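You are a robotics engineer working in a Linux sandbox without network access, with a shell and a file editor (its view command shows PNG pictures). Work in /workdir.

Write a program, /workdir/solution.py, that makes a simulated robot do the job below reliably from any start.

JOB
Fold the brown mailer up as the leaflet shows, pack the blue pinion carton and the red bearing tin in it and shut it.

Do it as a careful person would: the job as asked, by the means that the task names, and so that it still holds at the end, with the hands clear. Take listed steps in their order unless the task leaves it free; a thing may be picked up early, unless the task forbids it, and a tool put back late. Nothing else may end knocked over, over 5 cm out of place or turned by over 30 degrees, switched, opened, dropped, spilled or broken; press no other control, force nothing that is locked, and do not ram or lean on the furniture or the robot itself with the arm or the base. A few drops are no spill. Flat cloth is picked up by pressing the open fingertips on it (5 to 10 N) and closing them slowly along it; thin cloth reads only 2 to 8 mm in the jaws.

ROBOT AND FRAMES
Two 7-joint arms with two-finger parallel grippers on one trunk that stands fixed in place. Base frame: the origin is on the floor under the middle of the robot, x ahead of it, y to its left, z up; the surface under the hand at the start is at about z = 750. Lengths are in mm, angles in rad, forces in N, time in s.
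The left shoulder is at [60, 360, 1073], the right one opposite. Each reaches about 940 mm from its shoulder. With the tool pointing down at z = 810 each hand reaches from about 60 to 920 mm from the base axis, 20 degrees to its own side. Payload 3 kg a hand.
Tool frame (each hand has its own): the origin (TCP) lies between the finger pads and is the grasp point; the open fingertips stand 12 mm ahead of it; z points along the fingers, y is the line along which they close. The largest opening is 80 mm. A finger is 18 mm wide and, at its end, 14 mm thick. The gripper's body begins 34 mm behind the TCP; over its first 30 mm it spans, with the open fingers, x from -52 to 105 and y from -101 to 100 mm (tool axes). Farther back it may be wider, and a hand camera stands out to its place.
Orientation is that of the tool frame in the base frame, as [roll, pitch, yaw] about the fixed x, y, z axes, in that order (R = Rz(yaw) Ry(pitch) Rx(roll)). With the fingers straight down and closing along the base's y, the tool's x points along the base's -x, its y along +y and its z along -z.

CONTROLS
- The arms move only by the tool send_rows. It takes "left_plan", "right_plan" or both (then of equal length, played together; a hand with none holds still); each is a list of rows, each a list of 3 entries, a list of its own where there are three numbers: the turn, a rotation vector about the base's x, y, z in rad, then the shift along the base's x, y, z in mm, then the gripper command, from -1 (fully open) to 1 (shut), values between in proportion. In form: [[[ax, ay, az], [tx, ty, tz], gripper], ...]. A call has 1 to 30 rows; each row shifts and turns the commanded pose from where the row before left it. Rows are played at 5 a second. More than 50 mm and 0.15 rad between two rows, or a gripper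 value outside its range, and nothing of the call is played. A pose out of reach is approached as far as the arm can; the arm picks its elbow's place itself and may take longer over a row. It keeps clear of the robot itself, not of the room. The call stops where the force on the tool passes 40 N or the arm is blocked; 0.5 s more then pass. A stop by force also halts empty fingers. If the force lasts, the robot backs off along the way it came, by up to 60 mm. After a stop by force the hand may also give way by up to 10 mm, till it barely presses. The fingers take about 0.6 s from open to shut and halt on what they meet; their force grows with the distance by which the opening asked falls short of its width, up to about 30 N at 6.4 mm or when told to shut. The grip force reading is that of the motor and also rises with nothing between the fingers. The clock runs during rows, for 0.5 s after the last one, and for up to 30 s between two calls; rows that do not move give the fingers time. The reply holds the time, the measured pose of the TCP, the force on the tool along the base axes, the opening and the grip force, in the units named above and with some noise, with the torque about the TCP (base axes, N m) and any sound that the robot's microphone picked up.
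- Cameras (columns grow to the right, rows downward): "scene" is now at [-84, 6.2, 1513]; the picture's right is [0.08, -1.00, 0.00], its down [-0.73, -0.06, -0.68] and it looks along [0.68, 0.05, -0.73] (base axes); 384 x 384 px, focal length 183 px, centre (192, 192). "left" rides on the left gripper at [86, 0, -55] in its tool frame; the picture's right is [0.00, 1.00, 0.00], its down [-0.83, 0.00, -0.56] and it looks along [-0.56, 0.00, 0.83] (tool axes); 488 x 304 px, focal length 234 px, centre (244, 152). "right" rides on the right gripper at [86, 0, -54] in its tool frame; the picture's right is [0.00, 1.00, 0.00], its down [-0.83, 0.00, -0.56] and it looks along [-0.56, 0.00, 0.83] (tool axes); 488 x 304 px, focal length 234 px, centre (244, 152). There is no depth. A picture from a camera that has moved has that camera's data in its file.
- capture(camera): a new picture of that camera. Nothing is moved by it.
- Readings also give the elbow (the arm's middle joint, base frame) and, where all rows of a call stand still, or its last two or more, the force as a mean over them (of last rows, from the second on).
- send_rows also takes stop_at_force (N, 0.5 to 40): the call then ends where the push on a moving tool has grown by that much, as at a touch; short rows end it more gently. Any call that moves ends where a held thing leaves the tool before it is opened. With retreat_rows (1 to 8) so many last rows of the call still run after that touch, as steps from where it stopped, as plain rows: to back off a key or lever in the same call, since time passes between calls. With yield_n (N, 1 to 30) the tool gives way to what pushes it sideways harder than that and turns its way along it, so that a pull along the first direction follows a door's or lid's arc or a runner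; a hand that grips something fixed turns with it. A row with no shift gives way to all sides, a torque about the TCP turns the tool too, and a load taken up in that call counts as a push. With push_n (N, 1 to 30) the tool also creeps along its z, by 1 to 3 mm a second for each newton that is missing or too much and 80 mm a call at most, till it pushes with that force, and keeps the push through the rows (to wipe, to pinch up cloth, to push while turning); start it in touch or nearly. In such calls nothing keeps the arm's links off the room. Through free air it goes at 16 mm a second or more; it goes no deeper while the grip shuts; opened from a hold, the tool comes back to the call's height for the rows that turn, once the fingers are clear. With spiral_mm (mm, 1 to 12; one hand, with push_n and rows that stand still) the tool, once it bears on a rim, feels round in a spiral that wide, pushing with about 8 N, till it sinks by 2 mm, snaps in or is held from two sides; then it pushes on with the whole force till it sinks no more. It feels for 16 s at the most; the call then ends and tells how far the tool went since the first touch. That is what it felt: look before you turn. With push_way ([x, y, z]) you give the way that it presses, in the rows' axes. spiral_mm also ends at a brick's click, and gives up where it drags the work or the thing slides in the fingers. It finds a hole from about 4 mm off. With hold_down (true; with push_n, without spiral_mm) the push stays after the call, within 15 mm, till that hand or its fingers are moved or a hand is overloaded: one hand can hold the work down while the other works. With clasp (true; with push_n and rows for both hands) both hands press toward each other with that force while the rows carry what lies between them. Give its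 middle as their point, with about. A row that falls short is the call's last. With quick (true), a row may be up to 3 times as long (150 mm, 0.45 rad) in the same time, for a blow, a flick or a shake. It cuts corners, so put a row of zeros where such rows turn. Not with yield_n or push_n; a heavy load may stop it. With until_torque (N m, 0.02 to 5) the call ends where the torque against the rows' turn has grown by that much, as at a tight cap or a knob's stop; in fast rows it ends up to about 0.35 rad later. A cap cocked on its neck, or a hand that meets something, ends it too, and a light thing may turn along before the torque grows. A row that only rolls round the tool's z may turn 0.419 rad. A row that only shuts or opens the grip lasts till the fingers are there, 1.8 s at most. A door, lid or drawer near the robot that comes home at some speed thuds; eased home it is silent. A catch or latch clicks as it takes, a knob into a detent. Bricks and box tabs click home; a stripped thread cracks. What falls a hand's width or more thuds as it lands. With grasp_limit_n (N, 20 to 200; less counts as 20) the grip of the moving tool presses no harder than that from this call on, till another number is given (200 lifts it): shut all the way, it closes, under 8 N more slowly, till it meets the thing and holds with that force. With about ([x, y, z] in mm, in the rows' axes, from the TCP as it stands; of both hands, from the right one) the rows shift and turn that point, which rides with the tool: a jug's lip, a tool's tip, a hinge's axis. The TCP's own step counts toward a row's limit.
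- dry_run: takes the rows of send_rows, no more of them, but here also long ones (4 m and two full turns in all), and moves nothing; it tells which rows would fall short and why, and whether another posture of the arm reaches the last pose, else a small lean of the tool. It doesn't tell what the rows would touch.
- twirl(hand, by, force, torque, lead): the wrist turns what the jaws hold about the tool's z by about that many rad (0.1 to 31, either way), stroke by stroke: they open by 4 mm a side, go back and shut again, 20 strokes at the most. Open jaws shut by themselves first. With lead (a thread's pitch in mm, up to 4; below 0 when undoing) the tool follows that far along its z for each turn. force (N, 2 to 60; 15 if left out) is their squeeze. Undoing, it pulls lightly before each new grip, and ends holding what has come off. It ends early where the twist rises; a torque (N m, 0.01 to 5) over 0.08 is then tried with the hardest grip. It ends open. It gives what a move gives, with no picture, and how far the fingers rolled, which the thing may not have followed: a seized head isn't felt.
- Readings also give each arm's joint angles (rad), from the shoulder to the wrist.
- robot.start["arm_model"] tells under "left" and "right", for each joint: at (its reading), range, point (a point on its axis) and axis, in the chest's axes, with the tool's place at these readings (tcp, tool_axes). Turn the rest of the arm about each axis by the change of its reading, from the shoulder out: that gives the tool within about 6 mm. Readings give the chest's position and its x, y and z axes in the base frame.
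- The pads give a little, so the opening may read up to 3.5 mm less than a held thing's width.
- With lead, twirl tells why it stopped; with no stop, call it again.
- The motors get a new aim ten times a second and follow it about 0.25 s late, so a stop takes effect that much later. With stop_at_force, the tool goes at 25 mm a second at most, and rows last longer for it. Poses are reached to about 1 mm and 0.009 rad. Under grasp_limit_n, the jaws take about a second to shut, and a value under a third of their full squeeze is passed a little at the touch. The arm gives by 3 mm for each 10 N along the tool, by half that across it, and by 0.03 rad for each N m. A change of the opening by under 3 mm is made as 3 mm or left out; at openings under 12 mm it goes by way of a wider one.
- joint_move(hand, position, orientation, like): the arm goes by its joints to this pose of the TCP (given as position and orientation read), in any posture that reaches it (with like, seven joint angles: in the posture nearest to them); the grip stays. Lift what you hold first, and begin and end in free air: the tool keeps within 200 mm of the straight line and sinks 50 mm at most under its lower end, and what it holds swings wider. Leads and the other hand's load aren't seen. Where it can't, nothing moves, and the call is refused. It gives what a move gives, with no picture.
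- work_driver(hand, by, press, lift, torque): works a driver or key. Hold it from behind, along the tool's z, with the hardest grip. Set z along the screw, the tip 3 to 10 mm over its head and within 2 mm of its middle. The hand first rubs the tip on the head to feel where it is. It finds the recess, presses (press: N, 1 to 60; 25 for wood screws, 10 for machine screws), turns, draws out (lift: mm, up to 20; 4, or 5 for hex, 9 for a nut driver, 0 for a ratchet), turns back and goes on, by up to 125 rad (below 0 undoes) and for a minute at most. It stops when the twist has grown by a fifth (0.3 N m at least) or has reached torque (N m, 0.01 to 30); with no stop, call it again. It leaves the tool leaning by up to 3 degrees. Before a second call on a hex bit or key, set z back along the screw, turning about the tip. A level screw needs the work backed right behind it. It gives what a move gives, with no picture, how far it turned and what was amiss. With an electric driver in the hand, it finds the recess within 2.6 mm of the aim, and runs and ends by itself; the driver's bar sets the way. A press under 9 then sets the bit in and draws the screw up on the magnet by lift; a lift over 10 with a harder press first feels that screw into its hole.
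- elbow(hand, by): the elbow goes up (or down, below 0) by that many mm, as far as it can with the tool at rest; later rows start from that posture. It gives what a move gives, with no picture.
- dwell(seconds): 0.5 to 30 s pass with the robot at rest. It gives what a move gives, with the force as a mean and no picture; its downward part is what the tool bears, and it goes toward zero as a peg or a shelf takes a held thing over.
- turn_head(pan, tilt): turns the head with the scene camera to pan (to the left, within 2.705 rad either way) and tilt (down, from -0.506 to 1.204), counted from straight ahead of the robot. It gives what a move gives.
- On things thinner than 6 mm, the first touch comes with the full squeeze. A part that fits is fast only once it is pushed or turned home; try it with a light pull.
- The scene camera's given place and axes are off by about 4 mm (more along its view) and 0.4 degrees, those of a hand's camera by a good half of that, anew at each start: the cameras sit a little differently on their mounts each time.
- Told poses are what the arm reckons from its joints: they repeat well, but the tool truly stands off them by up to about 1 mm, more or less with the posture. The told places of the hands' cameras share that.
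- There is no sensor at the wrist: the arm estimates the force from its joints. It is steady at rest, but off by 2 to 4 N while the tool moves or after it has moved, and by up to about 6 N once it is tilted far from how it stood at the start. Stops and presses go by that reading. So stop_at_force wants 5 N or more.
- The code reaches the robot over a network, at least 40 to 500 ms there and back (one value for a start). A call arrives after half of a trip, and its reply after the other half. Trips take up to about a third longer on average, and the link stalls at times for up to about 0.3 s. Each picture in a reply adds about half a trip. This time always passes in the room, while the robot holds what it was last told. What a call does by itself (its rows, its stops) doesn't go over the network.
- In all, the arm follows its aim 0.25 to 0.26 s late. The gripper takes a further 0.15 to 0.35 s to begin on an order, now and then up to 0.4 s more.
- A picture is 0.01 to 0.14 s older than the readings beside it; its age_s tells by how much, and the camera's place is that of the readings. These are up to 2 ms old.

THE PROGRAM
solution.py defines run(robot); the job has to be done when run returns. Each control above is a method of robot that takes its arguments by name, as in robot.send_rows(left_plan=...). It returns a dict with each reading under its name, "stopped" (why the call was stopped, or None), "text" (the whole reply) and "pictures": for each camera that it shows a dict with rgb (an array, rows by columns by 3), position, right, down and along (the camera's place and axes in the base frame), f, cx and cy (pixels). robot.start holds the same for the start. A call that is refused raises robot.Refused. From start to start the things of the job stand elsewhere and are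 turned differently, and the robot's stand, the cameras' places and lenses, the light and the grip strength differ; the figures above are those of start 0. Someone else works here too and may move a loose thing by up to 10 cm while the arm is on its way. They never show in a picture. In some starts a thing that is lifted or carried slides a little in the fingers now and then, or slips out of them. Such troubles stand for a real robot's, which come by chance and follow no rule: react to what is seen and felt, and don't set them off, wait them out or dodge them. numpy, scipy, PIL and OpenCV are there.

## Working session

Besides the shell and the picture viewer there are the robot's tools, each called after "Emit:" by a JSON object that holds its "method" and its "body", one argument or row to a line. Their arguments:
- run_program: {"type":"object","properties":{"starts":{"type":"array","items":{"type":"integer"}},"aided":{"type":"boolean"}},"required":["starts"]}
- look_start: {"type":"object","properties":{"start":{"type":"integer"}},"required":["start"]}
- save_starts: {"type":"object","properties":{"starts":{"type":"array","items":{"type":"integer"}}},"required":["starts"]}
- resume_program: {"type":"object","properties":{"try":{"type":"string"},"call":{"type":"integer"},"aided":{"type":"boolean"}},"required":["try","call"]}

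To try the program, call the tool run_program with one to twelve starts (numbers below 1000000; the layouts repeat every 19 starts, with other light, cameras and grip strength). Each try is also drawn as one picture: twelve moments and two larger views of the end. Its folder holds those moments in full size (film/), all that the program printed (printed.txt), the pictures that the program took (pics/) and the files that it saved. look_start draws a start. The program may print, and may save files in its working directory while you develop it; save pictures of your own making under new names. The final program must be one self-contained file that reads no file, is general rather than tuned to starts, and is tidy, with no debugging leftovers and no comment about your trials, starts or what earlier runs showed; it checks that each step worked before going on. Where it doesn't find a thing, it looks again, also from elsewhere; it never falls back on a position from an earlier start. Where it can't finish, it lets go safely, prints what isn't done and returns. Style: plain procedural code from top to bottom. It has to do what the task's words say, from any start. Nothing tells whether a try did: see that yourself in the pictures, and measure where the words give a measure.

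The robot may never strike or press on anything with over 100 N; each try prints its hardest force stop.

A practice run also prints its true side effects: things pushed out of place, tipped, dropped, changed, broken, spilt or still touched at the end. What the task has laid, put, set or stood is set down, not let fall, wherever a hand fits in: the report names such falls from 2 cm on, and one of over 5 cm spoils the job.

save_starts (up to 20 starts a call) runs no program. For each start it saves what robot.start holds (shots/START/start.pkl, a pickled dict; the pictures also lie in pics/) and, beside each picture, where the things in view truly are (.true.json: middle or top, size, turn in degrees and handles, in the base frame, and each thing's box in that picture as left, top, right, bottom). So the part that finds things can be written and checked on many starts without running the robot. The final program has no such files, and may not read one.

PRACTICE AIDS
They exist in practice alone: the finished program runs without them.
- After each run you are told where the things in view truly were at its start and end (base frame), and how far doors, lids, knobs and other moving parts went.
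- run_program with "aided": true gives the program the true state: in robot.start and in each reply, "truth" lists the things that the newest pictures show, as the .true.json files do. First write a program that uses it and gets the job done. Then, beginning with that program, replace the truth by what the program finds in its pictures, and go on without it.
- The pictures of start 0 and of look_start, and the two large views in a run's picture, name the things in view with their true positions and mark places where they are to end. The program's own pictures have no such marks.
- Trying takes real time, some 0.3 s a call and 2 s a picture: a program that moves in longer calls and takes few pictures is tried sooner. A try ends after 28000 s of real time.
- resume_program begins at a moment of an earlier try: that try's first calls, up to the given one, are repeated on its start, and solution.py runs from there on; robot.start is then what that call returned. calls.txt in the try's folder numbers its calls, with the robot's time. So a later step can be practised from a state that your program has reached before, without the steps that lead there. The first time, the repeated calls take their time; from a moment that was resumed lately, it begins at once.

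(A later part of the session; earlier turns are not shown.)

```bash
cd /workdir; cat src/d_steps.py
```

```text
# ---------------------------------------------------------------- finding the things

ITEMS = {1: SimpleNamespace(name="blue pinion carton", shape=CARTON, colour="blue", base=0, width=48, swing=90),
         -1: SimpleNamespace(name="red bearing tin", shape=TIN, colour="red", base=10, width=50, swing=0)}


def over_side(side, u=20, v=160, z=200):
    """A pose from which a hand's camera has the mailer in view from that hand's side."""
    return vec(u, side * v, z), leaning(side * V, 0, side * V), 80


def survey():
    """Find the flat blank, and learn from it how the cameras sit."""
    flat = {**dict.fromkeys(MAILER, 0), "x": 480, "y": 0, "yaw": 0}
    pics = [develop(camera, shot) for camera, shot in now.robot.start["pictures"].items()]
    now.mailer = search(MAILER, "brown", flat, pics, 240, 90)
    found = agreement(MAILER, "brown", now.mailer, pics)[0] > 0.6
    for _ in range(4):
        park(-1)
        if not found:
            park(1)
            now.mailer = search(MAILER, "brown", flat, pictures("scene", *HAND.values()), 240, 90)
        pics = []
        for side in HAND:
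            for pose in ((vec(-60, 40 * side, 270), UPRIGHT, 80), over_side(side, 80, 140, 240),
                         over_side(side, 10, 120, 150)):
                travel(side, pose)
                wait(0.5)
                pics += pictures(HAND[side])
            park(side)
        now.mailer = refine(MAILER, "brown", now.mailer, pics, {"x": 10, "y": 10, "yaw": 5}, calibrate=True)
        found = min(agreement(MAILER, "brown", now.mailer, [pic])[0] for pic in pics) > 0.8
        if found:
            refine(MAILER, "brown", now.mailer, pictures("scene"), {}, calibrate=True, reaches=(5, 4, 3, 2))
            return
    raise Stuck("the flat mailer was not found")


def find_item(side, pics, around, distance, floor=0):
    """Whether this hand's item is to be seen within a distance of a place; if so, note where it is."""
    item = ITEMS[side]
    state = search(item.shape, item.colour, {"yaw": 0, **around, "z": floor + item.base}, pics, distance, item.swing)
    seen = any(stands_out(item.shape, item.colour, state, pic) > 0.35
               and agreement(item.shape, item.colour, state, [pic])[0] > 0.6 for pic in pics)
    if seen:
        now.items[side] = state
    return seen


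def item_spot(side):
    """Where an item is in the mailer's frame."""
    return to_mailer(frame(now.items[side])[1])[0] * (1, 1, 0)


def in_box(side):
    u, v, _ = item_spot(side)
    return abs(u) < 40 and abs(v) < 65


def find_packed(side):
    """Look straight down into the box: is the item in it?"""
    travel(side, over_side(side, 0, -16, 190))
    middle = {"x": now.mailer["x"], "y": now.mailer["y"]}
    return find_item(side, pictures(HAND[side]), middle, 56, floor=3) and in_box(side)


def seek_item(side):
    """Find an item on this hand's half of the table or in the box, from more and more places."""
    around = now.items.get(side, {"x": 600, "y": 210 * side})

    def seen_from(x, y):
        park(side, x, y)
        return find_item(side, pictures(HAND[side], HAND[-side], "scene"), around, 250)

    park(-side)
    if not (seen_from(470, 290) or find_packed(side) or seen_from(around["x"], around["y"] * side)
            or seen_from(650, 250) or seen_from(420, 150)):
        raise Stuck(f"the {ITEMS[side].name} is not to be seen")


# ---------------------------------------------------------------- holding the mailer

def below_tcp(R, gap):
    """How far the lowest corner of the fingertips is below the TCP."""
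    return -(block((-8.8, 8.8), (-gap / 2 - 14, gap / 2 + 14), (12,)) @ R[2]).min()


def approach(side, pose, *ahead):
    """Travel to a pose by the mailer; again if the other hand's camera shows that it has been moved meanwhile."""
    for _ in range(4):
        travel(side, pose, *ahead)
        if look(-side) < 8:
            return
    raise Stuck("the mailer does not stay where it is")


def hold_floor(side, u, v, R, gap, slant):
    """Press the floor panel to the table with both fingertips. False if the mailer isn't there any more."""
    touch = vec(u, v, 3 + below_tcp(R, gap)), R, gap
    travel(side, shifted(touch, 110 * Z), touch)
    move(side, [shifted(touch, 25 * Z)])
    if look(-side) > 5:
        lift(side, 100)
        return False
    move(side, [shifted(touch, 3 * Z)], rest=2)
    trim(side)
    move(side, [shifted(touch, -1.5 * Z)], step=0.7)
    move(side, [shifted(touch, slant * U - 8 * Z)], step=2)
    now.holding[side] = now.aim[side]
    return True


def front_upright():
    """The front wall's angle when it is held: square once a side wall ties it, else a little open."""
    return 89.5 if now.mailer["left outer wall"] > 80 else 87


def on_front(side):
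    wall = front_upright()
    return vec(-51.5 - 52.5 * cos(wall), 55 * side, 54), turn(V, wall - 90) @ leaning(side * V, 35, side * V), 60


def take_front(side, *ahead):
    """Take the front wall between the fingers, from above and from this hand's side, and stand it up."""
    pose = on_front(side)
    away = 33 * cos(min(now.mailer["front"], 90))
    approach(side, shifted(pose, vec(-away, 15 * side, 90)), pose, *ahead)
    move(side, [shifted(pose, -away * U)], step=25)
    move(side, [opened(shifted(pose, -share * away * U), gap)
                for share, gap in zip((1, 0.75, 0.5, 0.25, 0), (45, 30, 20, 10, 0))], rest=4)
    expect({"front": front_upright()}, 2)


def hold_front(side):
    if side in now.holding:
        return
    take_front(side)
    move(side, [shifted(aimed(side), -4 * Z)], step=2)
    now.holding[side] = now.aim[side]


def let_front(side):
    rise = 4 if now.holding.pop(side, None) else 0
    move(side, [shifted(aimed(side), rise * Z)])
    grip(side, 40)
    move(side, [shifted(aimed(side), vec(0, 30 * side, 90))])
    if now.mailer["left outer wall"] < 80:
        expect({"front": 75}, 4)


def release(side, height=100):
    """Lift a hand that presses."""
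    now.holding.pop(side, None)
    move(side, [shifted(aimed(side), 12 * Z)], step=4)
    lift(side, height)


def slide(side, goal):
    """Pull the mailer by its front wall to a place on the table, square to the robot."""
    def course(hold):
        start, path = vec(now.mailer["x"], now.mailer["y"], now.mailer["yaw"]), []
        for x, y, yaw in between(start, vec(*goal, 0), 6):
            M, origin = frame({"x": x, "y": y, "yaw": yaw})
            path.append((*to_mailer(M @ hold[0] + origin, M @ hold[1]), 0))
        return path

    park(-side)
    look(-side)
    take_front(side, *course(on_front(side))[1::2])
    for _ in range(3):
        look(-side)
        if np.abs(vec(now.mailer["x"], now.mailer["y"], now.mailer["yaw"]) - (*goal, 0)).max() < 3:
            break
        move(side, course(aimed(side)), step=8, twist=2, rest=2)
        now.mailer.update(x=goal[0], y=goal[1], yaw=0)
    let_front(side)


def room_by_items(place):
    """The least room between the items and the blank at a place, with what the fingers need at its side walls."""
    spots = [vec(now.items[side]["x"], now.items[side]["y"]) for side in HAND]
    return min(np.linalg.norm(np.maximum(np.abs(spot - place - (middle, 0)) - half, 0)) - radius
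               for spot, radius in zip(spots, (45, 27))
               for middle, half in ((-30, (85, 215)), (-30, (35, 245)), (160, (110, 128))))


def work_place():
    """Where the blank is within easy reach of both hands and clear of the items."""
    ideal = vec(np.clip(now.mailer["x"], 468, 500), (now.items[1]["y"] + now.items[-1]["y"] - 67) / 2)
    places = block(ideal[0] + np.arange(-10, 21, 5), np.arange(-90, 51, 5), (0,))[:, :2]
    return min(places, key=lambda place: np.linalg.norm((place - ideal) * (1, 0.7)) - 3 * min(room_by_items(place), 10))


def bring_near():
    """Find both items, and pull the blank to where it can be worked between them."""
    for side in HAND:
        seek_item(side)
    slide(-1, work_place())


def item_in_the_way(side):
    """Whether this side's item has come to lie where the fingers have to reach the edge of the side wall."""
    x, y, _ = to_base(vec(-28, 240 * side, 0))[0]
    return (find_item(side, pictures(HAND[side]), {"x": x, "y": y}, 64)
            and room_by_items(vec(now.mailer["x"], now.mailer["y"])) < room_by_items(work_place()) - 10)


# ---------------------------------------------------------------- folding the walls

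def nail(hinge, out, s, z, lean=0):
    """Fingers nearly shut, with their tips' inner corner at s out from a hinge and at height z."""
    return put((-8.8, 0, 12), hinge + s * out + z * Z, leaning(out, lean, out), 12)


def on_face(radius, angle):
    """Distance from its hinge and height of a point on the underside of a raised panel."""
    return radius * cos(angle) + 1.5 * sin(angle), 1.5 + radius * sin(angle) - 1.5 * cos(angle)


def settle(side, pose):
    """Bring the free hand to a pose more exactly than the arm does by itself."""
    move(side, [pose], step=2)
    for _ in range(3):
        miss = to_mailer(measured(side)[0])[0] - pose[0]
        if abs(miss[2]) < 0.35 and np.linalg.norm(miss) < 1.2:
            break
        trim(side)
        move(side, [pose], step=3, rest=1)
    trim(side)


def pry(side, panel, length, finger, lean=0, top=55):
    """Raise a flat panel by pressing a fingertip against its cut edge and swinging that up.

    finger(s, z, lean) is the pose with the fingertip at s out from the hinge and at height z.
    """
    pose = finger(0, 0, 0)
    out = finger(1, 0, 0)[0] - pose[0]
    level = below_tcp(*pose[1:]) - pose[0][2]
    move(side, [finger(length + 5, level + 30, 0), finger(length + 5, level + 14, 0)])
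    lower = 0
    for _ in range(6):
        move(side, [finger(length + 5, level + 4, 0)], step=5, rest=1)
        if now.mailer[panel] > 16:
            return
        trim(side)
        idle = force(side) @ out
        move(side, [finger(length + 5, level - 2.5, 0)], step=1.2, retries=0)
        felt = to_mailer(measured(side)[0])[0][2] - finger(length + 5, level, 0)[0][2]
        table = level + np.clip(felt, -1.5, 1.2) - lower
        settle(side, finger(length + 5, table + 1.1, 0))
        bite = length - 2.5
        move(side, [finger(length + 0.5, table + 1.1, 0), finger(bite, table + 0.5, 0)], step=2.5, retries=1)
        for _ in range(2):
            push = force(side) @ out - idle
            if push < 4.5:
                bite -= min(3, (6 - push) / 2)
                move(side, [finger(bite, table + 0.5, 0)], step=2.5, retries=0)
        if force(side) @ out - idle < 3:
            lower += 0.5
        move(side, [finger(bite, table - 2.5, 0)], step=1, retries=0)
        move(side, [finger((bite - a / 16) * cos(a), table + (bite - a / 16) * sin(a), lean * a / top)
                    for a in (0, 2, 6, 11, 17, 24, 31, 39, 47, top)], step=10, retries=1)
        move(side, [finger(length * 0.71, length * 0.71 + 2, lean), finger(length * 0.87 + 4, length / 2 + 4, lean / 2),
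                    finger(length + 6, length / 2, 0)], step=12, rest=1)
        raised = glance(side, panel)
        move(side, [finger(length + 5, level + 9, 0)], step=15)
        if raised > 16:
            return
    raise Stuck(f"the {panel} would not come up off the table")


def fold_front():
    """Raise the front wall and bend it over so that it stays up. The hand that is nearer does it."""
    side = -1 if now.mailer["yaw"] > 0 else 1
    hinge = vec(-51.5, 30 * side, 0)
    push = [nail(hinge, -U, *on_face(48, a), 20) for a in np.linspace(35, 133, 8)]
    above = opened(nail(hinge, -U, 70, 110), 80)
    for _ in range(4):
        travel(side, shifted(above, 50 * side * V))
        look(side)
        if hold_floor(-side, 33, -15 * side, leaning(U, 20, U), 80, -2):
            break
    else:
        raise Stuck("the mailer does not stay where it is")
    travel(side, above, nail(hinge, -U, 65, 0), *push[::3], push[-1], push[3], above)
    look(side)
    pry(side, "front", 60.5, lambda s, z, lean: nail(hinge, -U, s, z, lean), lean=15)
    move(side, [nail(hinge, -U, 56, 8, 5), nail(hinge, -U, 50, 16, 12)] + push, step=12)
    wait(4)
    move(side, push[:2:-1] + [nail(hinge, -U, 35, 55, 20), nail(hinge, -U, 45, 130, 5)], step=20)
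    park(side)
    release(-side)
    park(-side)
    expect({"front": 74})
    look(1, -1, unsure={"front": (0, 110)})
    if now.mailer["front"] < 55:
        raise Stuck("the front wall does not stay up")


def on_flat_tuck(back, lid, tuck, gap=0):
    """The tuck between the fingers from its free edge; the angles are the panels' directions."""
    point = vec(51.5, 40, 1.5) + 61 * way(back) + 99.6 * way(lid) + 27 * way(tuck)
    return point, axes(-way(tuck), V), gap


def on_wing(back, lid, gap=0):
    """The flat left wing between the fingers; the angles are the panels' directions."""
    point = vec(51.5, 103, 1.5) + 61 * way(back) + 58 * way(lid)
    return point, axes(-cos(35) * way(lid) - sin(35) * V, V), gap


def lift_lid():
    """Fold the tuck up, and lift lid and back wall off the table by it."""
    R = leaning(U, 3, V)

    def pad(s, z, lean=0, v=-10):
        return put((0, 40, 12), vec(212.1 + s, v, z), R, 80)

    keys = [(0, 0, 82), (3, 15, 85), (40, 56, 85), (70, 85, 75)]
    travel(1, pad(50, 110), pad(60, 0), *[on_flat_tuck(*q) for q in keys], backed(on_wing(40, 48), 110))
    look(1)
    pry(1, "tuck", 55.4, pad)
    move(1, [pad(s, z, v=20) for s, z in [(60, 8), (52, 8), (46, 16)]
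             + [on_face(44, a) for a in np.linspace(38, 102, 6)]], step=12)
    wait(1.5)
    move(1, [pad(36, 34, v=20), on_flat_tuck(0, 0, 82, 80)], step=12)
    grip(1, 64, 48, 36, 24, 16, 12, 8, 4, 0)
    move(1, [on_flat_tuck(*q) for a, b in zip(keys, keys[1:]) for q in between(a, b, 5)], step=20)
    wait(3)
    move(1, [on_flat_tuck(*q) for q in between(keys[-1], (42, 48, 72), 6)], step=20)
    grip(1, 40)
    move(1, [opened(backed(aimed(1), 50), 80), backed(on_wing(40, 48, 80), 110)])
    expect({"back": 36, "lid": 1, "tuck": 21})
    travel(1, over_side(1, 130, 180, 210))
    look(1, unsure={"back": (0, 70)})
    if now.mailer["back"] < 22:
        raise Stuck("the lid did not come up with its tuck")


def fold_back():
    """Bend the back wall over by a wing of the lid, so that it stays up."""
    for _ in range(4):
        travel(1, (vec(200, 40, 190), leaning(U, 2.4, V), 80))
        look(1)
        if hold_floor(-1, -30, -35, leaning(-U, 7, -U), 64, 1):
            break
    else:
        raise Stuck("the mailer does not stay where it is")
    if now.mailer["back"] < 22:
        lift_lid()
    start = now.mailer["back"] + 3, lid_angles()[0] + 6
    travel(1, backed(on_wing(*start, 80), 110), on_wing(*start), on_wing(135, 48), backed(on_wing(78, 38), 60))
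    move(1, [backed(on_wing(*start, 80), 55), on_wing(*start, 80)], step=15)
    grip(1, 60, 40, 25, 15, 8, 0)
    move(1, [on_wing(*q) for q in between(start, (135, 48), 14)], step=10)
    wait(4)
    move(1, [on_wing(*q) for q in between((135, 48), (78, 38), 7)], step=12)
< truncated lines 361-542 >
...and + " outer wall"] > 80
    start = rolling(52, 95)
    travel(side, shifted(start, across(side, 40, 90)), start, *[rolling(90, a) for a in range(138, 263, 31)],
           seating(100, 0))
    move(side, [shifted(start, across(side, 40, 3))], step=25)
    move(side, [rolling(*q) for q in ((52, 95), (60, 105), (70, 115), (80, 126), (90, 138))], step=8, rest=1)
    move(side, [rolling(90, a) for a in (150, 162, 174, 186, 198)], step=5, twist=5.7, rest=1)
    move(side, [rolling(90, a) for a in (210, 222, 236, 250)], step=3, rest=1)
    if before_seating:
        before_seating()
    move(side, [rolling(90, 262)], step=3, rest=1)
    heard = move(side, [seating(21, 15)], step=2, twist=1.7, rest=3) + grip(side, 12) + grip(side, 9)
    for z in (13, 10, 8, 6, 4, 2):
        if "click" not in heard:
            heard += move(side, [seating(z, 9)], step=1.5, rest=1, retries=0)
    move(side, [seating(19, 9)], step=2, rest=1)
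    grip(side, 20)
    heard += move(side, [seating(8.5, 20)], step=1.5, rest=3, retries=0)
    move(side, [seating(19, 20)], step=2, rest=1)
    grip(side, 36)
    move(side, [seating(100, 36, 0)])
    expect({f"{hand} {part}": 90 for part in ("front ear", "back ear", "outer wall", "wall top", "inner wall")}, 0.5)
    if "click" not in heard and not stands:
        raise Stuck(f"the {hand} inner wall's tab did not click into its slot")


def fold_left_side():
    raise_side(1)
    let_front(-1)
    travel(-1, over_side(-1))
    look(-1, 1)
    hold_ears(-1)
    roll_side(1)
    release(-1)
    expect({"front": 88.5, "back": 88.5}, 1.5)
    travel(-1, over_side(-1))
    look(-1)


def fold_right_side():
    raise_side(-1)
    roll_side(-1, lambda: let_front(1))
    expect({"front": 89, "back": 89}, 0.5)
    for side in HAND:
        travel(side, over_side(side))
    look(1, -1)


# ---------------------------------------------------------------- packing

def picking(side):
    """The pose that takes an item by its upper half; the carton across its width."""
    if ITEMS[side].shape is CARTON:
        R = turn(Z, (now.items[side]["yaw"] - now.mailer["yaw"] + 90) % 180 - 90) @ leaning(-side * V, 5, -U)
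    else:
        R = leaning(side * V, 0, side * V)
    return item_spot(side) + 20.5 * Z, R, ITEMS[side].width + 16


def make_room(side):
    """Slide the box away from an item until the hand that takes it is clear of walls and wings."""
    p, R, _ = picking(side)

    def room(shift):
        return room_for_hand([to_base(p + across(side, shift, rise), R) for rise in range(0, 150, 25)], 70)

    shift = next((shift for shift in range(0, 200, 10) if room(shift) > 8), 200)
    if shift:
        slide(side, vec(now.mailer["x"], now.mailer["y"] - side * (shift + 10)))


def pick_up(side):
    """Come down on an item, looking again on the way, and take it. False if it isn't in the fingers."""
    travel(side, shifted(picking(side), 130 * Z), picking(side), (vec(0, 200 * side, 100), UPRIGHT, 0), dropping(side))
    for height, leeway in ((28, 12), (0, 5)):
        spot = item_spot(side)
        seen = find_item(side, pictures(HAND[side]), now.items[side], 24)
        if not seen or np.linalg.norm(item_spot(side) - spot) > leeway:
            return False
        move(side, [shifted(picking(side), height * Z)], step=10 + height / 2, rest=2, retries=0)
    grip(side, 0)
    return abs(opening(side) - ITEMS[side].width + 1) < 4


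def dropping(side):
    """As low in this side's half of the box as the hand can go."""
    return vec(4, 28 * side, 40.5), leaning(-side * V, 5, -U), 0


def slipped(side):
    """How far towards the lid the item sits off the middle of the fingers that hold it over the box."""
    shape, colour = ITEMS[side].shape, ITEMS[side].colour
    pic, = pictures(HAND[side])
    p, R = measured(side)
    fits = []
    for shift in range(-16, 17, 8):
        x, y, z = p + R @ vec(shift, 0, 20.5 - ITEMS[side].base)
        guess = {"x": x, "y": y, "z": z - TABLE, "yaw": now.mailer["yaw"]}
        fits.append(refine(shape, colour, guess, [pic], {"x": 5, "y": 2, "z": 4}))
    best = max(fits, key=lambda fit: stands_out(shape, colour, fit, pic))
    return -(frame(best)[1] - p) @ R[:, 0] if stands_out(shape, colour, best, pic) > 0.5 else 0


def set_down(side):
    """Carry the held item into the box and let go of it there. False if it is lost on the way."""
    width = ITEMS[side].width
    start, drop = aimed(side), dropping(side)
    for poses in ([shifted(start, 30 * Z)], [shifted(start, 85 * Z)],
                  [(vec(0, start[0][1], 105), UPRIGHT, 0), shifted(drop, 62 * Z)]):
        move(side, poses, step=20, rest=1, retries=0)
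        if opening(side) < width - 8:
            return False
    drop = shifted(drop, -slipped(side) * U)
    move(side, [shifted(drop, 62 * Z), drop], step=15, rest=2, retries=0)
    move(side, [opened(shifted(aimed(side), -1.5 * side * V), width + 4)], rest=3)
    move(side, [shifted(aimed(side), across(side, -2.5, 30)), (vec(3, 28 * side, 130), UPRIGHT, width + 4)], step=20)
    return True


def pack(side):
    """Pick an item off the table and set it down in this side's half of the box."""
    for _ in range(6):
        seek_item(side)
        look(1, -1)
        if in_box(side):
            return
        make_room(side)
        if pick_up(side) and set_down(side) and find_packed(side):
            return
        grip(side, 80)
        lift(side, max(0, 150 - aimed(side)[0][2]))
    raise Stuck(f"the {ITEMS[side].name} could not be put into the box")


# ---------------------------------------------------------------- closing
# From here on, lid is the lid's direction (90 upright, 180 shut) and tuck its fold against the lid.

LID_HINGE = vec(52.3, 0, 62.5)


def lid_angles():
    return now.mailer["back"] + now.mailer["lid"], now.mailer["tuck"]


def on_tuck(side, lid, tuck, gap=0):
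    """The tuck between the fingers from its side."""
    point = LID_HINGE + 55 * side * V + 99.6 * way(lid) + 34 * way(lid + tuck)
    return point, axes(-cos(60) * way(lid + tuck) - sin(60) * side * V, way(lid + tuck)), gap


def take_tuck(side, *keys):
    """Take the tuck where the first pair of angles (lid, tuck) has it, and swing it through the others."""
    travel(side, backed(on_tuck(side, *keys[0], 50), 80), *[on_tuck(side, *key) for key in keys],
           backed(on_tuck(side, *keys[-1]), 90))
    move(side, [on_tuck(side, *keys[0], 50)], step=20)
    grip(side, 35, 20, 10, 0)
    for a, b in zip(keys, keys[1:]):
        move(side, [on_tuck(side, *q) for q in between(a, b, 6)], step=10, rest=1)


def hold_lid(side):
    """Press down along the upright lid, which holds both it and the box."""
    move(side, [shifted(aimed(side), -5.5 * Z)], step=1.5, rest=2)
    now.holding[side] = now.aim[side]


def let_tuck(side):
    if now.holding.pop(side, None):
        move(side, [shifted(aimed(side), 5 * Z)], step=2)
    grip(side, 50)
    move(side, [backed(aimed(side), 90)])


def fold_wing(side):
    """Push a wing of the upright lid round, well past square."""
    out, name = side * V, HAND[side] + " wing"
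    R = axes(-cos(22) * out - sin(22) * Z, Z)

    def push(angle, off=0):
        radius, thickness = (44, 14) if angle <= 90 else (30, 0)
        inward = radius * sin(angle) - (1.5 + off) * cos(angle)
        gap = 55 if angle < 115 else 2 * (inward - 5.8)
        point = LID_HINGE + 62 * Z + (72 + radius * cos(angle) + (1.5 + off) * sin(angle)) * out
        return put((8.8, 0, 12), point + (gap / 2 + thickness - inward) * U, R, gap)

    travel(side, shifted(push(0, 12), across(side, 70, 40)), push(90), push(157),
           shifted(push(90), across(side, 70, 60)))
    expect({"lid": now.mailer["lid"], "tuck": now.mailer["tuck"]})
    look(side)
    move(side, [shifted(push(0, 12), 40 * out), push(0, 12)], step=25, rest=1)
    move(side, [push(a) for a in range(0, 91, 15)], step=10)
    move(side, [push(105), push(120)], step=6, rest=2)
    for angle in (135, 147, 157):
        move(side, [push(angle)], step=3, rest=2)
    wait(2)
    move(side, [push(a) for a in (147, 135, 120, 105)] + [push(90, 15)], step=6)
    move(side, [shifted(push(90, 15), across(side, 70, 60))], step=15, rest=1)
    expect({name: 91, "lid": now.mailer["lid"], "tuck": now.mailer["tuck"]})
    look(side, unsure={name: (0, 120)})
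    if now.mailer[name] < 75:
        raise Stuck(f"the {name} does not stay folded")


def see_open_lid():
    expect({"lid": -9, "tuck": 48})
    for side in HAND:
        travel(side, over_side(side, 20, 190, 260))
    look(1, -1, unsure={"lid": (-50, 50)})


def fold_lid_flaps():
    """Crease the tuck, stand the lid up by it and fold both wings; the hands take turns at the tuck."""
    park(-1)
    travel(1, over_side(1))
    look(1)
    hold_front(-1)
    look(1)
    lid, tuck = lid_angles()
    take_tuck(1, (lid, tuck), (lid, 100), (60, 55), (94, 42))
    hold_lid(1)
    let_front(-1)
    move(-1, [shifted(aimed(-1), across(-1, 90, 40))])
    expect({"front": 89, "back": 90.5}, 0.5)
    expect({"lid": 1, "tuck": 44})
    fold_wing(-1)
    take_tuck(-1, lid_angles())
    hold_lid(-1)
    let_tuck(1)
    fold_wing(1)
    let_tuck(-1)
    see_open_lid()


def hold_box():
    """Press the box to the table by the outer edge of its left wall, where the lid and its wing pass clear."""
    corner = put((-2, 0, 12), vec(0, 84.7, 62.5), leaning(V, 38, V), 0)
    travel(1, shifted(corner, vec(0, 40, 60)), corner)
    move(1, [shifted(corner, vec(0, 15, 20)), shifted(corner, 4 * Z)], rest=3)
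    idle = force(1)[2]
    move(1, [shifted(corner, -5 * Z)], step=2, rest=1)
    missing = np.clip(21 + idle - force(1)[2], 0, 15)
    move(1, [shifted(aimed(1), -0.3 * missing * Z)], step=1.5, rest=1)
    now.holding[1] = now.aim[1]


def reopen_lid():
    """Bend a half shut lid back by its tuck: the tuck can only be steered in against the spring of an upright lid."""
    lid, tuck = lid_angles()
    hold_box()
    take_tuck(-1, (lid, tuck), (90, tuck), (43, tuck), (80, tuck))
    let_tuck(-1)
    release(1)
    see_open_lid()


def shut_lid():
    """Bring the lid down by its tuck with one finger, steer the tuck in, and press it home with the other."""
    R, jaw = leaning(-U, 15, -V), way(15)

    def at_tuck(lid, tuck, gap=80, off=0):
        radius, thickness = (42, 14) if lid + tuck <= 195 else (28, 0)
        point = LID_HINGE - 15 * V + 99.6 * way(lid) + radius * way(lid + tuck) + (1.5 + off) * way(lid + tuck - 90)
        return put((0, 0, 12), point + (gap / 2 + thickness) * jaw, R, gap)

    def at_lid(lid, gap=80):
        point = LID_HINGE - 15 * V + 52.7 * way(lid) + 1.5 * way(lid - 90)
        return put((0, 0, 12), point - gap / 2 * jaw, R, gap)

    lid, tuck = lid_angles()
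    tucked = lid > 150 and tuck > 76
    if lid > 96 and not tucked:
        reopen_lid()
    hold_box()
    if not tucked:
        start = lid_angles()
        travel(-1, shifted(at_tuck(*start, off=10), 50 * Z), at_tuck(138, 112), at_lid(184))
        move(-1, [at_tuck(*start, off=10)], step=20)
        keys = [start, (112, 82), (138, 112), (152, 112), (159, 109)]
        for a, b, count, step in zip(keys, keys[1:], (5, 6, 3, 2), (8, 8, 5, 5)):
            if "stopped" in move(-1, [at_tuck(*q) for q in between(a, b, count)], step=step, rest=1, retries=0):
                raise Stuck("the hold on the box was lost before the tuck was in")
        move(-1, [at_tuck(159, 109, gap) for gap in np.linspace(80, 48.4, 12)], rest=3)
        move(-1, [at_lid(159, gap) for gap in np.linspace(48.4, 80, 12)], rest=3)
    else:
        travel(-1, shifted(at_lid(159), 60 * Z), at_lid(184))
    move(-1, [at_lid(lid) for lid in (166, 173, 178, 181, 184)], step=2, rest=2)
    lift(-1, 80)
    release(1)
    expect({"lid": 91, "tuck": 88}, 4)
    for side in HAND:
        travel(side, over_side(side))
    look(1, -1, unsure={"lid": (0, 92), "tuck": (40, 100)})
    lid, tuck = lid_angles()
    if lid < 174 or tuck < 76:
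        raise Stuck("the lid does not stay shut with its tuck inside")


# ---------------------------------------------------------------- the job

def let_go():
    """Open both hands where they are and take them up."""
    now.holding.clear()
    for side in HAND:
        move(side, [opened(aimed(side), min(80, opening(side) + 30))], rest=4, retries=1)
    for side in HAND:
        move(side, [backed(aimed(side), 40)], step=10, retries=0)
        move(side, [shifted(aimed(side), max(0, 220 - aimed(side)[0][2]) * Z)], retries=0)


def wake(robot):
    now.robot = robot
    now.reading = dict(robot.start)
    now.mount = {camera: np.zeros(7) for camera in ("scene", *HAND.values())}
    now.aim = {side: (*measured(side), min(80, opening(side))) for side in HAND}
    now.trim = {side: np.zeros(3) for side in HAND}


def take_stock(unsure, attempt):
    """After a mishap: let go, draw both hands back, each time to another place, and see how things stand."""
    let_go()
    for side in HAND:
        park(side, now.mailer["x"] + (0, 70, -40)[attempt - 1], 290 - 25 * attempt)
    look(1, -1, unsure=unsure)


def side_folds(hand):
    return {hand + " outer wall": (0, 90), hand + " wall top": (0, 90), hand + " inner wall": (0, 130),
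            "front": (60, 90), "back": (50, 90)}


def ear_folds(hand):
    return {"front": (60, 90), hand + " front ear": (0, 110), hand + " back ear": (0, 110)}


LID_FOLDS = {"lid": (-60, 92), "tuck": (0, 100), "left wing": (0, 100), "right wing": (0, 100)}

# Each step with the folds that it may leave anywhere within a range if it goes wrong.
STEPS = [("finding the mailer", survey, {}),
         ("raising the front wall", fold_front, {"front": (0, 110)}),
         ("bringing the blank within reach", bring_near, {"front": (50, 110)}),
         ("raising the back wall", fold_back, {"back": (0, 100), "lid": (-60, 20), "tuck": (0, 80)}),
         ("turning the right ears in", fold_right_ears, ear_folds("right")),
         ("turning the left ears in", lambda: fold_ears(1), ear_folds("left")),
         ("rolling the left side wall", fold_left_side, side_folds("left")),
         ("rolling the right side wall", fold_right_side, side_folds("right")),
         ("packing the pinion carton", lambda: pack(1), {}),
         ("packing the bearing tin", lambda: pack(-1), {}),
         ("folding the lid's flaps", fold_lid_flaps, LID_FOLDS),
         ("shutting the lid", shut_lid, LID_FOLDS)]


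def run(robot):
    wake(robot)
    for index, (_, step, unsure) in enumerate(STEPS):
        for attempt in range(4):
            try:
                if attempt:
                    take_stock(unsure, attempt)
                step()
                break
            except (Stuck, robot.Refused) as reason:
                print(f"Trouble: {reason}.")
        else:
            print("Not done: " + ", ".join(name for name, _, _ in STEPS[index:]) + ".")
            let_go()
            return
    print("The mailer is folded, packed and shut.")
```

```bash
cd /workdir; sed -n '360,545p' src/d_steps.py
```

```text
    move(1, [on_wing(*q) for q in between((135, 48), (78, 38), 7)], step=12)
    grip(1, 60)
    move(1, [backed(aimed(1), 60)])
    release(-1)
    park(-1)
    travel(1, over_side(1))
    expect({"back": 70, "lid": -41, "tuck": 21})
    look(1, unsure={"back": (30, 100), "lid": (-70, 10)})
    if now.mailer["back"] < 52:
        raise Stuck("the back wall does not stay up")


def fold_ear(side, end):
    """Push the front (end -1) or back (end 1) ear round with shut fingers, well past square."""
    wall = "back" if end > 0 else "front"
    R = leaning(side * V, 0 if end > 0 else 15, -U)
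    rest = max(now.mailer[wall], 50) if end > 0 else 87

    def push(angle, radius, z=34, yields=0):
        hinge = 51.5 + (z - 1.5) * cos(rest + yields) / sin(rest + yields)
        inward = radius * sin(angle) - 1.5 * cos(angle) + (9 if angle > 90 else -9)
        outward = 94 + radius * cos(angle) + 1.5 * sin(angle)
        return put((0, 0, 12), vec(end * (hinge - inward), side * outward, z), R, 0)

    arc = [(10, 34), (30, 35), (50, 37), (70, 40), (90, 42), (110, 31), (125, 36), (140, 40), (153, 41.5)]
    if end > 0:
        arc = [(*a, z, yields) for a, z, yields in zip(arc, (34, 36, 39, 41, 41, 39, 35, 31, 27),
                                                       (0, 3, 4, 4, 3, 2, 1, 0, -2))]
    path = [push(*a) for a in arc]
    u = end * (66.5 + 58 * cos(rest) / sin(rest))
    travel(side, (vec(u, 165 * side, 150), R, 0), *path[::4])
    move(side, [(vec(u, 165 * side, 48), R, 0), (vec(u, 130 * side, 48), R, 0)], step=25)
    move(side, path, step=12)
    wait(3)
    move(side, path[-2:3:-1] + [shifted(path[4], 14 * side * V), shifted(path[4], vec(0, 20 * side, 75))], step=16)
    expect({f"{HAND[side]} {wall} ear": 89})


def fold_ears(side):
    """Turn both ears of a side in, while the other hand holds the front wall."""
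    ears = [f"{HAND[side]} {wall} ear" for wall in ("front", "back")]
    travel(side, over_side(side))
    hold_front(-side)
    look(side)
    for end, ear in zip((-1, 1), ears):
        if now.mailer[ear] < 65:
            fold_ear(side, end)
    expect({"back": 61, "lid": -47}, 6)
    travel(side, over_side(side))
    look(side, unsure=dict.fromkeys(ears, (0, 120)))
    if min(now.mailer[ear] for ear in ears) < 65:
        raise Stuck(f"the {HAND[side]} ears do not stay in")


def fold_right_ears():
    fold_ears(-1)
    let_front(1)


def across(side, v, z):
    return vec(0, side * v, z)


def side_chain(side, outer, top, inner, radius):
    """A point in the inner wall at a radius from its hinge; the angles are the panels' directions."""
    return across(side, 83.2, 1.5) + sum(length * way(angle, side * V)
                                         for length, angle in ((61, outer), (6.9, top), (radius, inner)))


def crease_inner(side):
    """Raise the inner wall and bend it back flat on the outer one, so that it stays up.

    The fingers stay upright: a push with no lift in it leaves the outer wall on the table.
    """
    wall, out = HAND[side] + " inner wall", side * V
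    hinge = vec(-28, 147.6 * side, 0)

    def push(angle):
        overlap = np.interp(angle, (20, 90), (11, 15))
        radius, below = (60, overlap) if angle <= 90 else (45, 0)
        point = side_chain(side, 0, max(0, angle - 133), angle, radius) + 1.5 * way(angle - 90, out)
        return nail(-28 * U, out, abs(point[1]), point[2] - below, np.interp(angle, (90, 133, 179), (0, 12, 3)))

    back = [push(160), push(135), push(110), push(85), nail(hinge, out, 36, 60), nail(hinge, out, 40, 140)]
    ahead = nail(hinge, out, 68, 0), push(50), push(133), push(179), *back
    travel(side, over_side(side, -28, 215, 110), *ahead)
    look(side)
    if item_in_the_way(side):
        let_front(-side)
        slide(-side, work_place())
        hold_front(-side)
        travel(side, over_side(side, -28, 215, 110), *ahead)
        look(side)
    pry(side, wall, 63.5, lambda s, z, lean: nail(hinge, out, s, z, lean), lean=10, top=62)
    start = now.mailer[wall] - 2
    path = [push(angle) for angle in (*np.linspace(start, 90, 7), 104, 118, 133)]
    if "stopped" in move(side, [shifted(path[0], 6 * out)] + path, step=10, retries=0):
        move(side, [nail(hinge, out, 85, 25), nail(hinge, out, 85, 100)], step=15)
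        raise Stuck(f"the {wall} jammed against the fingers")
    move(side, [push(angle) for angle in (145, 157, 168, 179)], step=8, retries=1)
    wait(3)
    move(side, back, step=20, rest=1)
    expect({HAND[side] + " wall top": 12, wall: 87})
    look(side, unsure={wall: (0, 130)})
    if now.mailer[wall] < 50:
        raise Stuck(f"the {wall} does not stay up")


def raise_side(side):
    """Stand the outer wall up by the inner one, while the other hand holds the front wall."""
    hand = HAND[side]

    def held(outer, inner, gap=0):
        return side_chain(side, outer, outer + (inner - outer) / 4, inner, 45), axes(-way(inner, side * V), -U), gap

    hold_front(-side)
    if now.mailer[hand + " outer wall"] > 35:
        return
    if now.mailer[hand + " inner wall"] < 50:
        crease_inner(side)
    travel(side, backed(held(0, 88, 80), 90), held(0, 88), held(92, 106), backed(held(58, 100), 60))
    move(side, [held(0, 88, 80)], step=25)
    grip(side, 60, 40, 25, 15, 8, 0)
    move(side, [held(*q) for q in between((0, 88), (92, 106), 14)], step=10)
    wait(4)
    move(side, [held(*q) for q in between((92, 106), (58, 100), 6)], step=12)
    grip(side, 60)
    move(side, [backed(aimed(side), 60)])
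    expect({hand + " outer wall": 50, hand + " wall top": 10, hand + " inner wall": 32})
    travel(side, over_side(side))
    look(side, unsure={hand + " outer wall": (0, 90)})
    if now.mailer[hand + " outer wall"] < 35:
        raise Stuck(f"the {hand} outer wall does not stay up")


def hold_ears(side):
    """Press on the top edges of this side's ears, which stands the front and back walls upright."""
    front, back = now.mailer["front"], now.mailer["back"]
    R = leaning(side * V, 14, side * V)

    def contact(wall):
        return 51.5 + 63.2 * cos(wall + 22.3), 1.5 + 63.2 * sin(wall + 22.3)

    def astride(wall, depth, tilt=0):
        reach, z = contact(wall)
        spin = turn(V, np.degrees(np.arctan2(tilt, 2 * reach)))
        return put((0, 0, 12), across(side, 80.5, z + tilt / 2 - depth), spin @ R, 2 * reach - 14)

    def on_back(wall, depth):
        (u, z), (u0, z0) = contact(wall), contact(front)
        return shifted(astride(front, depth, 5), vec(u - u0, 0, z - z0))

    travel(side, on_back(back, -80), astride(89, 6))
    move(side, [on_back(back, -5)], rest=2)
    trim(side)
    move(side, [on_back(back, 2.5)], step=2, rest=1)
    move(side, [on_back(wall, 2.5) for wall in np.linspace(back, front, 4)], step=3, rest=1)
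    move(side, [astride(front, 3.5)], twist=1.1, rest=1)
    for wall in between(front, 89, 4):
        move(side, [astride(wall, 3.5)], rest=1)
    move(side, [astride(89, 6)], step=1, rest=1)
    now.holding[side] = now.aim[side]
    expect({"front": 88, "back": 89}, 4)


def roll_side(side, before_seating=None):
    """Roll the inner wall over the ears between the two fingers, and press its tab into the slot."""
    hand, out = HAND[side], side * V

    def rolling(outer, inner):
        point = side_chain(side, outer, outer + min(65, 0.45 * (inner - outer)), inner, 38) + 1.5 * way(inner - 90, out)
        v, z = abs(point[1]), point[2]
        if inner < 138:
            return put((0, 27.5 * side, 12), across(side, v + 32, z - 45), leaning(out, 55, -U), 55)
        rise, run = z - min(50, z), 85.7 - v
        gap = np.hypot(rise, run)
        return put((0, gap / 2 * side, 12), across(side, 85.7, min(50, z)),
                   leaning(out, np.degrees(np.arctan2(rise, run)), -U), gap)

    def seating(z, gap, tilt=6):
        return put((0, 0, -34), across(side, 78.2, z + 46), leaning(out, -tilt, -U), gap)

    stands = now.mailer[hand + " outer wall"] > 80
    start = rolling(52, 95)
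    travel(side, shifted(start, across(side, 40, 90)), start, *[rolling(90, a) for a in range(138, 263, 31)],
           seating(100, 0))
```

```bash
cd /workdir; cat src/b_move.py
```

```text
# ---------------------------------------------------------------- moving
# A pose is (TCP, tool axes, opening of the fingers).

def call(name, **arguments):
    reply = getattr(now.robot, name)(**arguments)
    now.reading.update(reply)
    return reply


def measured(side):
    """TCP and tool axes as the robot reads them, in the base frame."""
    angles = now.reading[HAND[side] + "_orientation"]
    return vec(*now.reading[HAND[side] + "_position"]), Rotation.from_euler("xyz", angles).as_matrix()


def aimed(side):
    """The pose that a hand was last told to take, in the mailer's frame."""
    p, R, gap = now.aim[side]
    return (*to_mailer(p + now.trim[side], R), gap)


def force(side):
    return frame(now.mailer)[0].T @ now.reading[HAND[side] + "_force"]


def opening(side):
    return now.reading[HAND[side] + "_finger_gap"]


def put(part, point, R, gap):
    """The pose that has a part of the hand (in tool axes) at a point."""
    return point - R @ vec(*part), R, gap


def shifted(pose, shift):
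    return pose[0] + shift, pose[1], pose[2]


def opened(pose, gap):
    return pose[0], pose[1], gap


def backed(pose, distance):
    return shifted(pose, -distance * pose[1][:, 2])


def rows_between(start, end, step, twist):
    spin = Rotation.from_matrix(end[1] @ start[1].T).as_rotvec(degrees=True)
    count = int(max(np.linalg.norm(end[0] - start[0]) / step, np.linalg.norm(spin) / twist)) + 1
    return [(start[0] + share * (end[0] - start[0]), turn(spin, share) @ start[1], end[2])
            for share in between(0, 1, count)]


def take_up(side):
    """After a stop both hands aim at where they are; let the other one press again if it was holding."""
    now.aim = {each: (*measured(each), now.aim[each][2]) for each in HAND}
    for _ in range(4 if -side in now.holding else 0):
        if not send(-side, rows_between(now.aim[-side], now.holding[-side], 2, 8)[:30])["stopped"]:
            break
        now.aim = {each: (*measured(each), now.aim[each][2]) for each in HAND}


def send(side, rows):
    plan = [[Rotation.from_matrix(R @ R0.T).as_rotvec().tolist(), (p - p0).tolist(), float(max(-1, 1 - gap / 40))]
            for (p0, R0, _), (p, R, gap) in zip([now.aim[side]] + rows, rows)]
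    reply = call("send_rows", **{HAND[side] + "_plan": plan})
    now.aim[side] = rows[-1]
    return reply


def spare_elbow(rows):
    """Keep the left elbow off the wall beside the table: draw it in, and give the rows that it can safely follow."""
    if now.reading["left_elbow"][1] > ELBOW_OUT - 15:
        call("elbow", hand="left", by=25)
    start = joints = joints_now(1)
    for count, (p, R, _) in enumerate(rows):
        joints = solve_arm(1, joints, p, R)
        if joints is None or arm(1, joints)[2][3, 1] > ELBOW_OUT or np.abs(joints - start)[:3].max() > 0.6:
            return rows[:max(1, count)]
    return rows


def play(side, path, retries):
    """Send a path in the base frame, and go on with it after a stop, so many times. Gives the replies' text."""
    text, stops = "", 0
    while path:
        rows = spare_elbow(path[:30]) if side > 0 else path[:30]
        reply = send(side, rows)
        text += reply["text"]
        if reply["stopped"]:
            take_up(side)
            stops += 1
            if stops > retries:
                break
            row = re.search(r"row (\d+)", reply["stopped"])
            path = path[max(0, int(row[1]) - 2) if row else 0:]
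            path = rows_between(now.aim[side], path[0], 8, 8) + path[1:]
            continue
        if "out of reach" in reply["text"]:
            now.aim[side] = (*measured(side), now.aim[side][2])
            if np.linalg.norm(measured(side)[0] - rows[-1][0]) > 15:
                break
        path = path[len(rows):]
    if path and retries > 1 and np.linalg.norm(measured(side)[0] - path[-1][0]) > 15:
        raise Stuck(f"the {HAND[side]} hand cannot get to where it has to work")
    return text


def move(side, poses, step=40, twist=8, rest=0, retries=3):
    """Go through poses in straight lines, at most step mm and twist degrees a row, then rest some rows."""
    path = [now.aim[side]]
    for p, R, gap in poses:
        p, R = to_base(p, R)
        path += rows_between(path[-1], (p - now.trim[side], R, gap), step, twist)
    return play(side, path[1:] + path[-1:] * rest, retries)


def grip(side, *gaps):
    """Open or shut the fingers by stages where the hand is."""
    return move(side, [opened(aimed(side), gap) for gap in gaps], rest=4)


def lift(side, height):
    move(side, [shifted(aimed(side), height * Z)])


def trim(side):
    """Note how far the free hand rests from its aim; later moves make up for that."""
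    now.trim[side] = measured(side)[0] - now.aim[side][0]


def arm(side, joints):
    """The arm at these joint angles: TCP, tool axes, and a point and the direction of each joint's axis."""
    model = now.robot.start["arm_model"][HAND[side]]
    R, t, points, directions = np.eye(3), vec(*now.robot.start["chest position"]), [], []
    for point, axis, angle in zip(np.array(model["point"]), unit(np.array(model["axis"])), joints - model["at"]):
        points.append(R @ point + t)
        directions.append(R @ axis)
        spin = turn(axis, np.degrees(angle))
        R, t = R @ spin, t + R @ (point - spin @ point)
    return R @ model["tcp"] + t, R @ np.array(model["tool_axes"]).T, np.array(points), np.array(directions)


def joints_now(side):
    return vec(*now.reading[HAND[side] + "_joint angles"])


def joint_range(side):
    return np.array(now.robot.start["arm_model"][HAND[side]]["range"]).T


def solve_arm(side, joints, p, R):
    """Joint angles near these that reach a pose, or None."""
    for _ in range(20):
        tcp, tool, points, directions = arm(side, joints)
        miss = np.r_[(p - tcp) / 300, cv2.Rodrigues(R @ tool.T)[0][:, 0]]
        if np.abs(miss).max() < 3e-3:
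            return joints
        J = np.vstack([np.cross(directions, tcp - points).T / 300, directions.T])
        step = J.T @ np.linalg.solve(J @ J.T + 1e-4 * np.eye(6), miss)
        joints = np.clip(joints + step / max(1, np.abs(step).max() / 0.4), *joint_range(side))
    return None


def arm_balls(side, joints):
    """Balls (x, y, z, radius) that enclose the forearm, the wrist and the back of the hand."""
    tcp, tool, points, directions = arm(side, joints)
    wrist, back = points[4], directions[4] * np.sign((points[3] - points[4]) @ directions[4])
    return np.array([(*(wrist + 43 * directions[5] + k * back), 85) for k in (0, 60, 120)]
                    + [(*(wrist + 260 * back), 60), (*points[3], 65), (*wrist, 80)]
                    + [(*(tcp - k * tool[:, 2]), 45) for k in (135, 175, 215)])


def strain(side, joints, other):
    """How bad a posture is: near its limits, near the other arm or over its side, or with the elbow far out."""
    low, high = joint_range(side)
    own = arm_balls(side, joints)
    room = (np.linalg.norm(own[:, None, :3] - other[:, :3], axis=2) - own[:, 3:] - other[:, 3]).min()
    elbow, wrist, width = side * own[4, 1], side * own[5, 1], (side * own[:, 1] + own[:, 3]).max()
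    return (60 * (np.maximum(0, 0.35 - np.minimum(joints - low, high - joints)) ** 2).sum()
            + max(0, 90 - room) ** 2 / 300 + max(0, width - (ELBOW_OUT + 35 if side > 0 else 585)) ** 2 / 80
            - wrist / 40 - elbow / 300)


def postures(side, path):
    """Joint angles for the start of a path in the base frame, the best first, given how the arm will follow it."""
    other, before = arm_balls(-side, joints_now(-side)), joints_now(side)
    midway = (measured(side)[0] + path[0][0]) / 2
    seeds = [vec(0.7 - twist, 0.6, twist, 2.4, *wrist, roll) for twist in (-0.5, 0, 0.5, 1, 1.5)
             for wrist in ((0, 0.7), (1.6, 0.4), (-1.6, 0.4), (-0.5, -0.3)) for roll in (-2.6, -0.8, 1)]
    choices = {}
    for seed in [before] + seeds:
        first = joints = solve_arm(side, seed, *path[0][:2])
        if first is None or any(np.abs(first - known).max() < 0.25 for known in choices):
            continue
        detour = np.linalg.norm(arm(side, (first + before) / 2)[0] - midway)
        worst = max(strain(side, first, other), strain(side, (first + before) / 2, other))
        effort = 0.5 * np.abs(first - before).max() + (detour / 60) ** 4
        for p, R, _ in path[1:]:
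            last, joints = joints, solve_arm(side, joints, p, R)
            if joints is None:
                worst += 100
                break
            worst, effort = max(worst, strain(side, joints, other)), effort + 0.5 * ((joints - last) ** 2).sum()
        choices[tuple(first.tolist())] = worst + effort
    return np.array(sorted(choices, key=choices.get))


def room_for_hand(poses, gap):
    """The least room between the mailer and a hand in these poses of the base frame."""
    card = []
    for part, (R, t) in zip(MAILER.values(), placed(MAILER, now.mailer)):
        rim = part.rims[::2, 0]
        card.append(np.vstack([rim, (rim + rim.mean(axis=0)) / 2]) @ R.T + t)
    low, high = (np.array([end(corners, axis=0) for corners in hand_blocks(gap)])[:, None] for end in (np.min, np.max))
    points = np.vstack([(np.vstack(card) - p) @ R for p, R in poses])
    return np.linalg.norm(points - np.clip(points, low, high), axis=2).min()


def swing(side, goal, p, R):
    """Take the arm by its joints to a posture, passing over the mailer if need be. False if the robot can't."""
    here, turned = measured(side)
    like, rises = goal, (0, 0)
    for level in TABLE + vec(0, 150, 190, 230, 270):
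        tried = max(0, level - here[2]), max(0, level - p[2])
        ends = (solve_arm(side, joints_now(side), here + tried[0] * Z, turned),
                solve_arm(side, goal, p + tried[1] * Z, R))
        if ends[0] is not None and ends[1] is not None:
            like, rises = ends[1], tried
            if room_for_hand([arm(side, joints)[:2] for joints in between(*ends, 10)[:-1]], opening(side)) > 22:
                break
    if rises[0]:
        lift(side, rises[0])
    gate = p + rises[1] * Z
    try:
        reply = call("joint_move", hand=HAND[side], position=gate.tolist(), like=like.tolist(),
                     orientation=Rotation.from_matrix(R).as_euler("xyz").tolist())
    except now.robot.Refused:
        return False
    now.trim[side] = np.zeros(3)
    now.aim[side] = gate, R, now.aim[side][2]
    if reply["stopped"]:
        take_up(side)
    return not reply["stopped"]


def travel(side, pose, *ahead):
    """Go through free air to a pose, in a posture that suits the poses ahead."""
    p, R = to_base(*pose[:2])
    path = [(p, R, 0)]
    for later in ahead:
        path += rows_between(path[-1], (*to_base(*later[:2]), 0), 60, 15)
    for _ in range(2):
        if any(swing(side, goal, p, R) for goal in postures(side, path)[:4]):
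            break
        move(side, [shifted(aimed(side), vec(30, 30 * side, 60))])
    else:
        raise Stuck(f"the {HAND[side]} arm finds no way to where it has to work")
    if now.aim[side][2] != pose[2] or now.aim[side][0][2] > p[2]:
        move(side, [opened(aimed(side), pose[2]), pose])


def park(side, ahead=470, aside=290):
    """Take a hand up and to its own side of the robot, its camera on the work."""
    travel(side, (*to_mailer(vec(ahead, aside * side, TABLE + 270), leaning(side * V, 0, side * V)), 80))


def wait(seconds):
    call("dwell", seconds=seconds)
```

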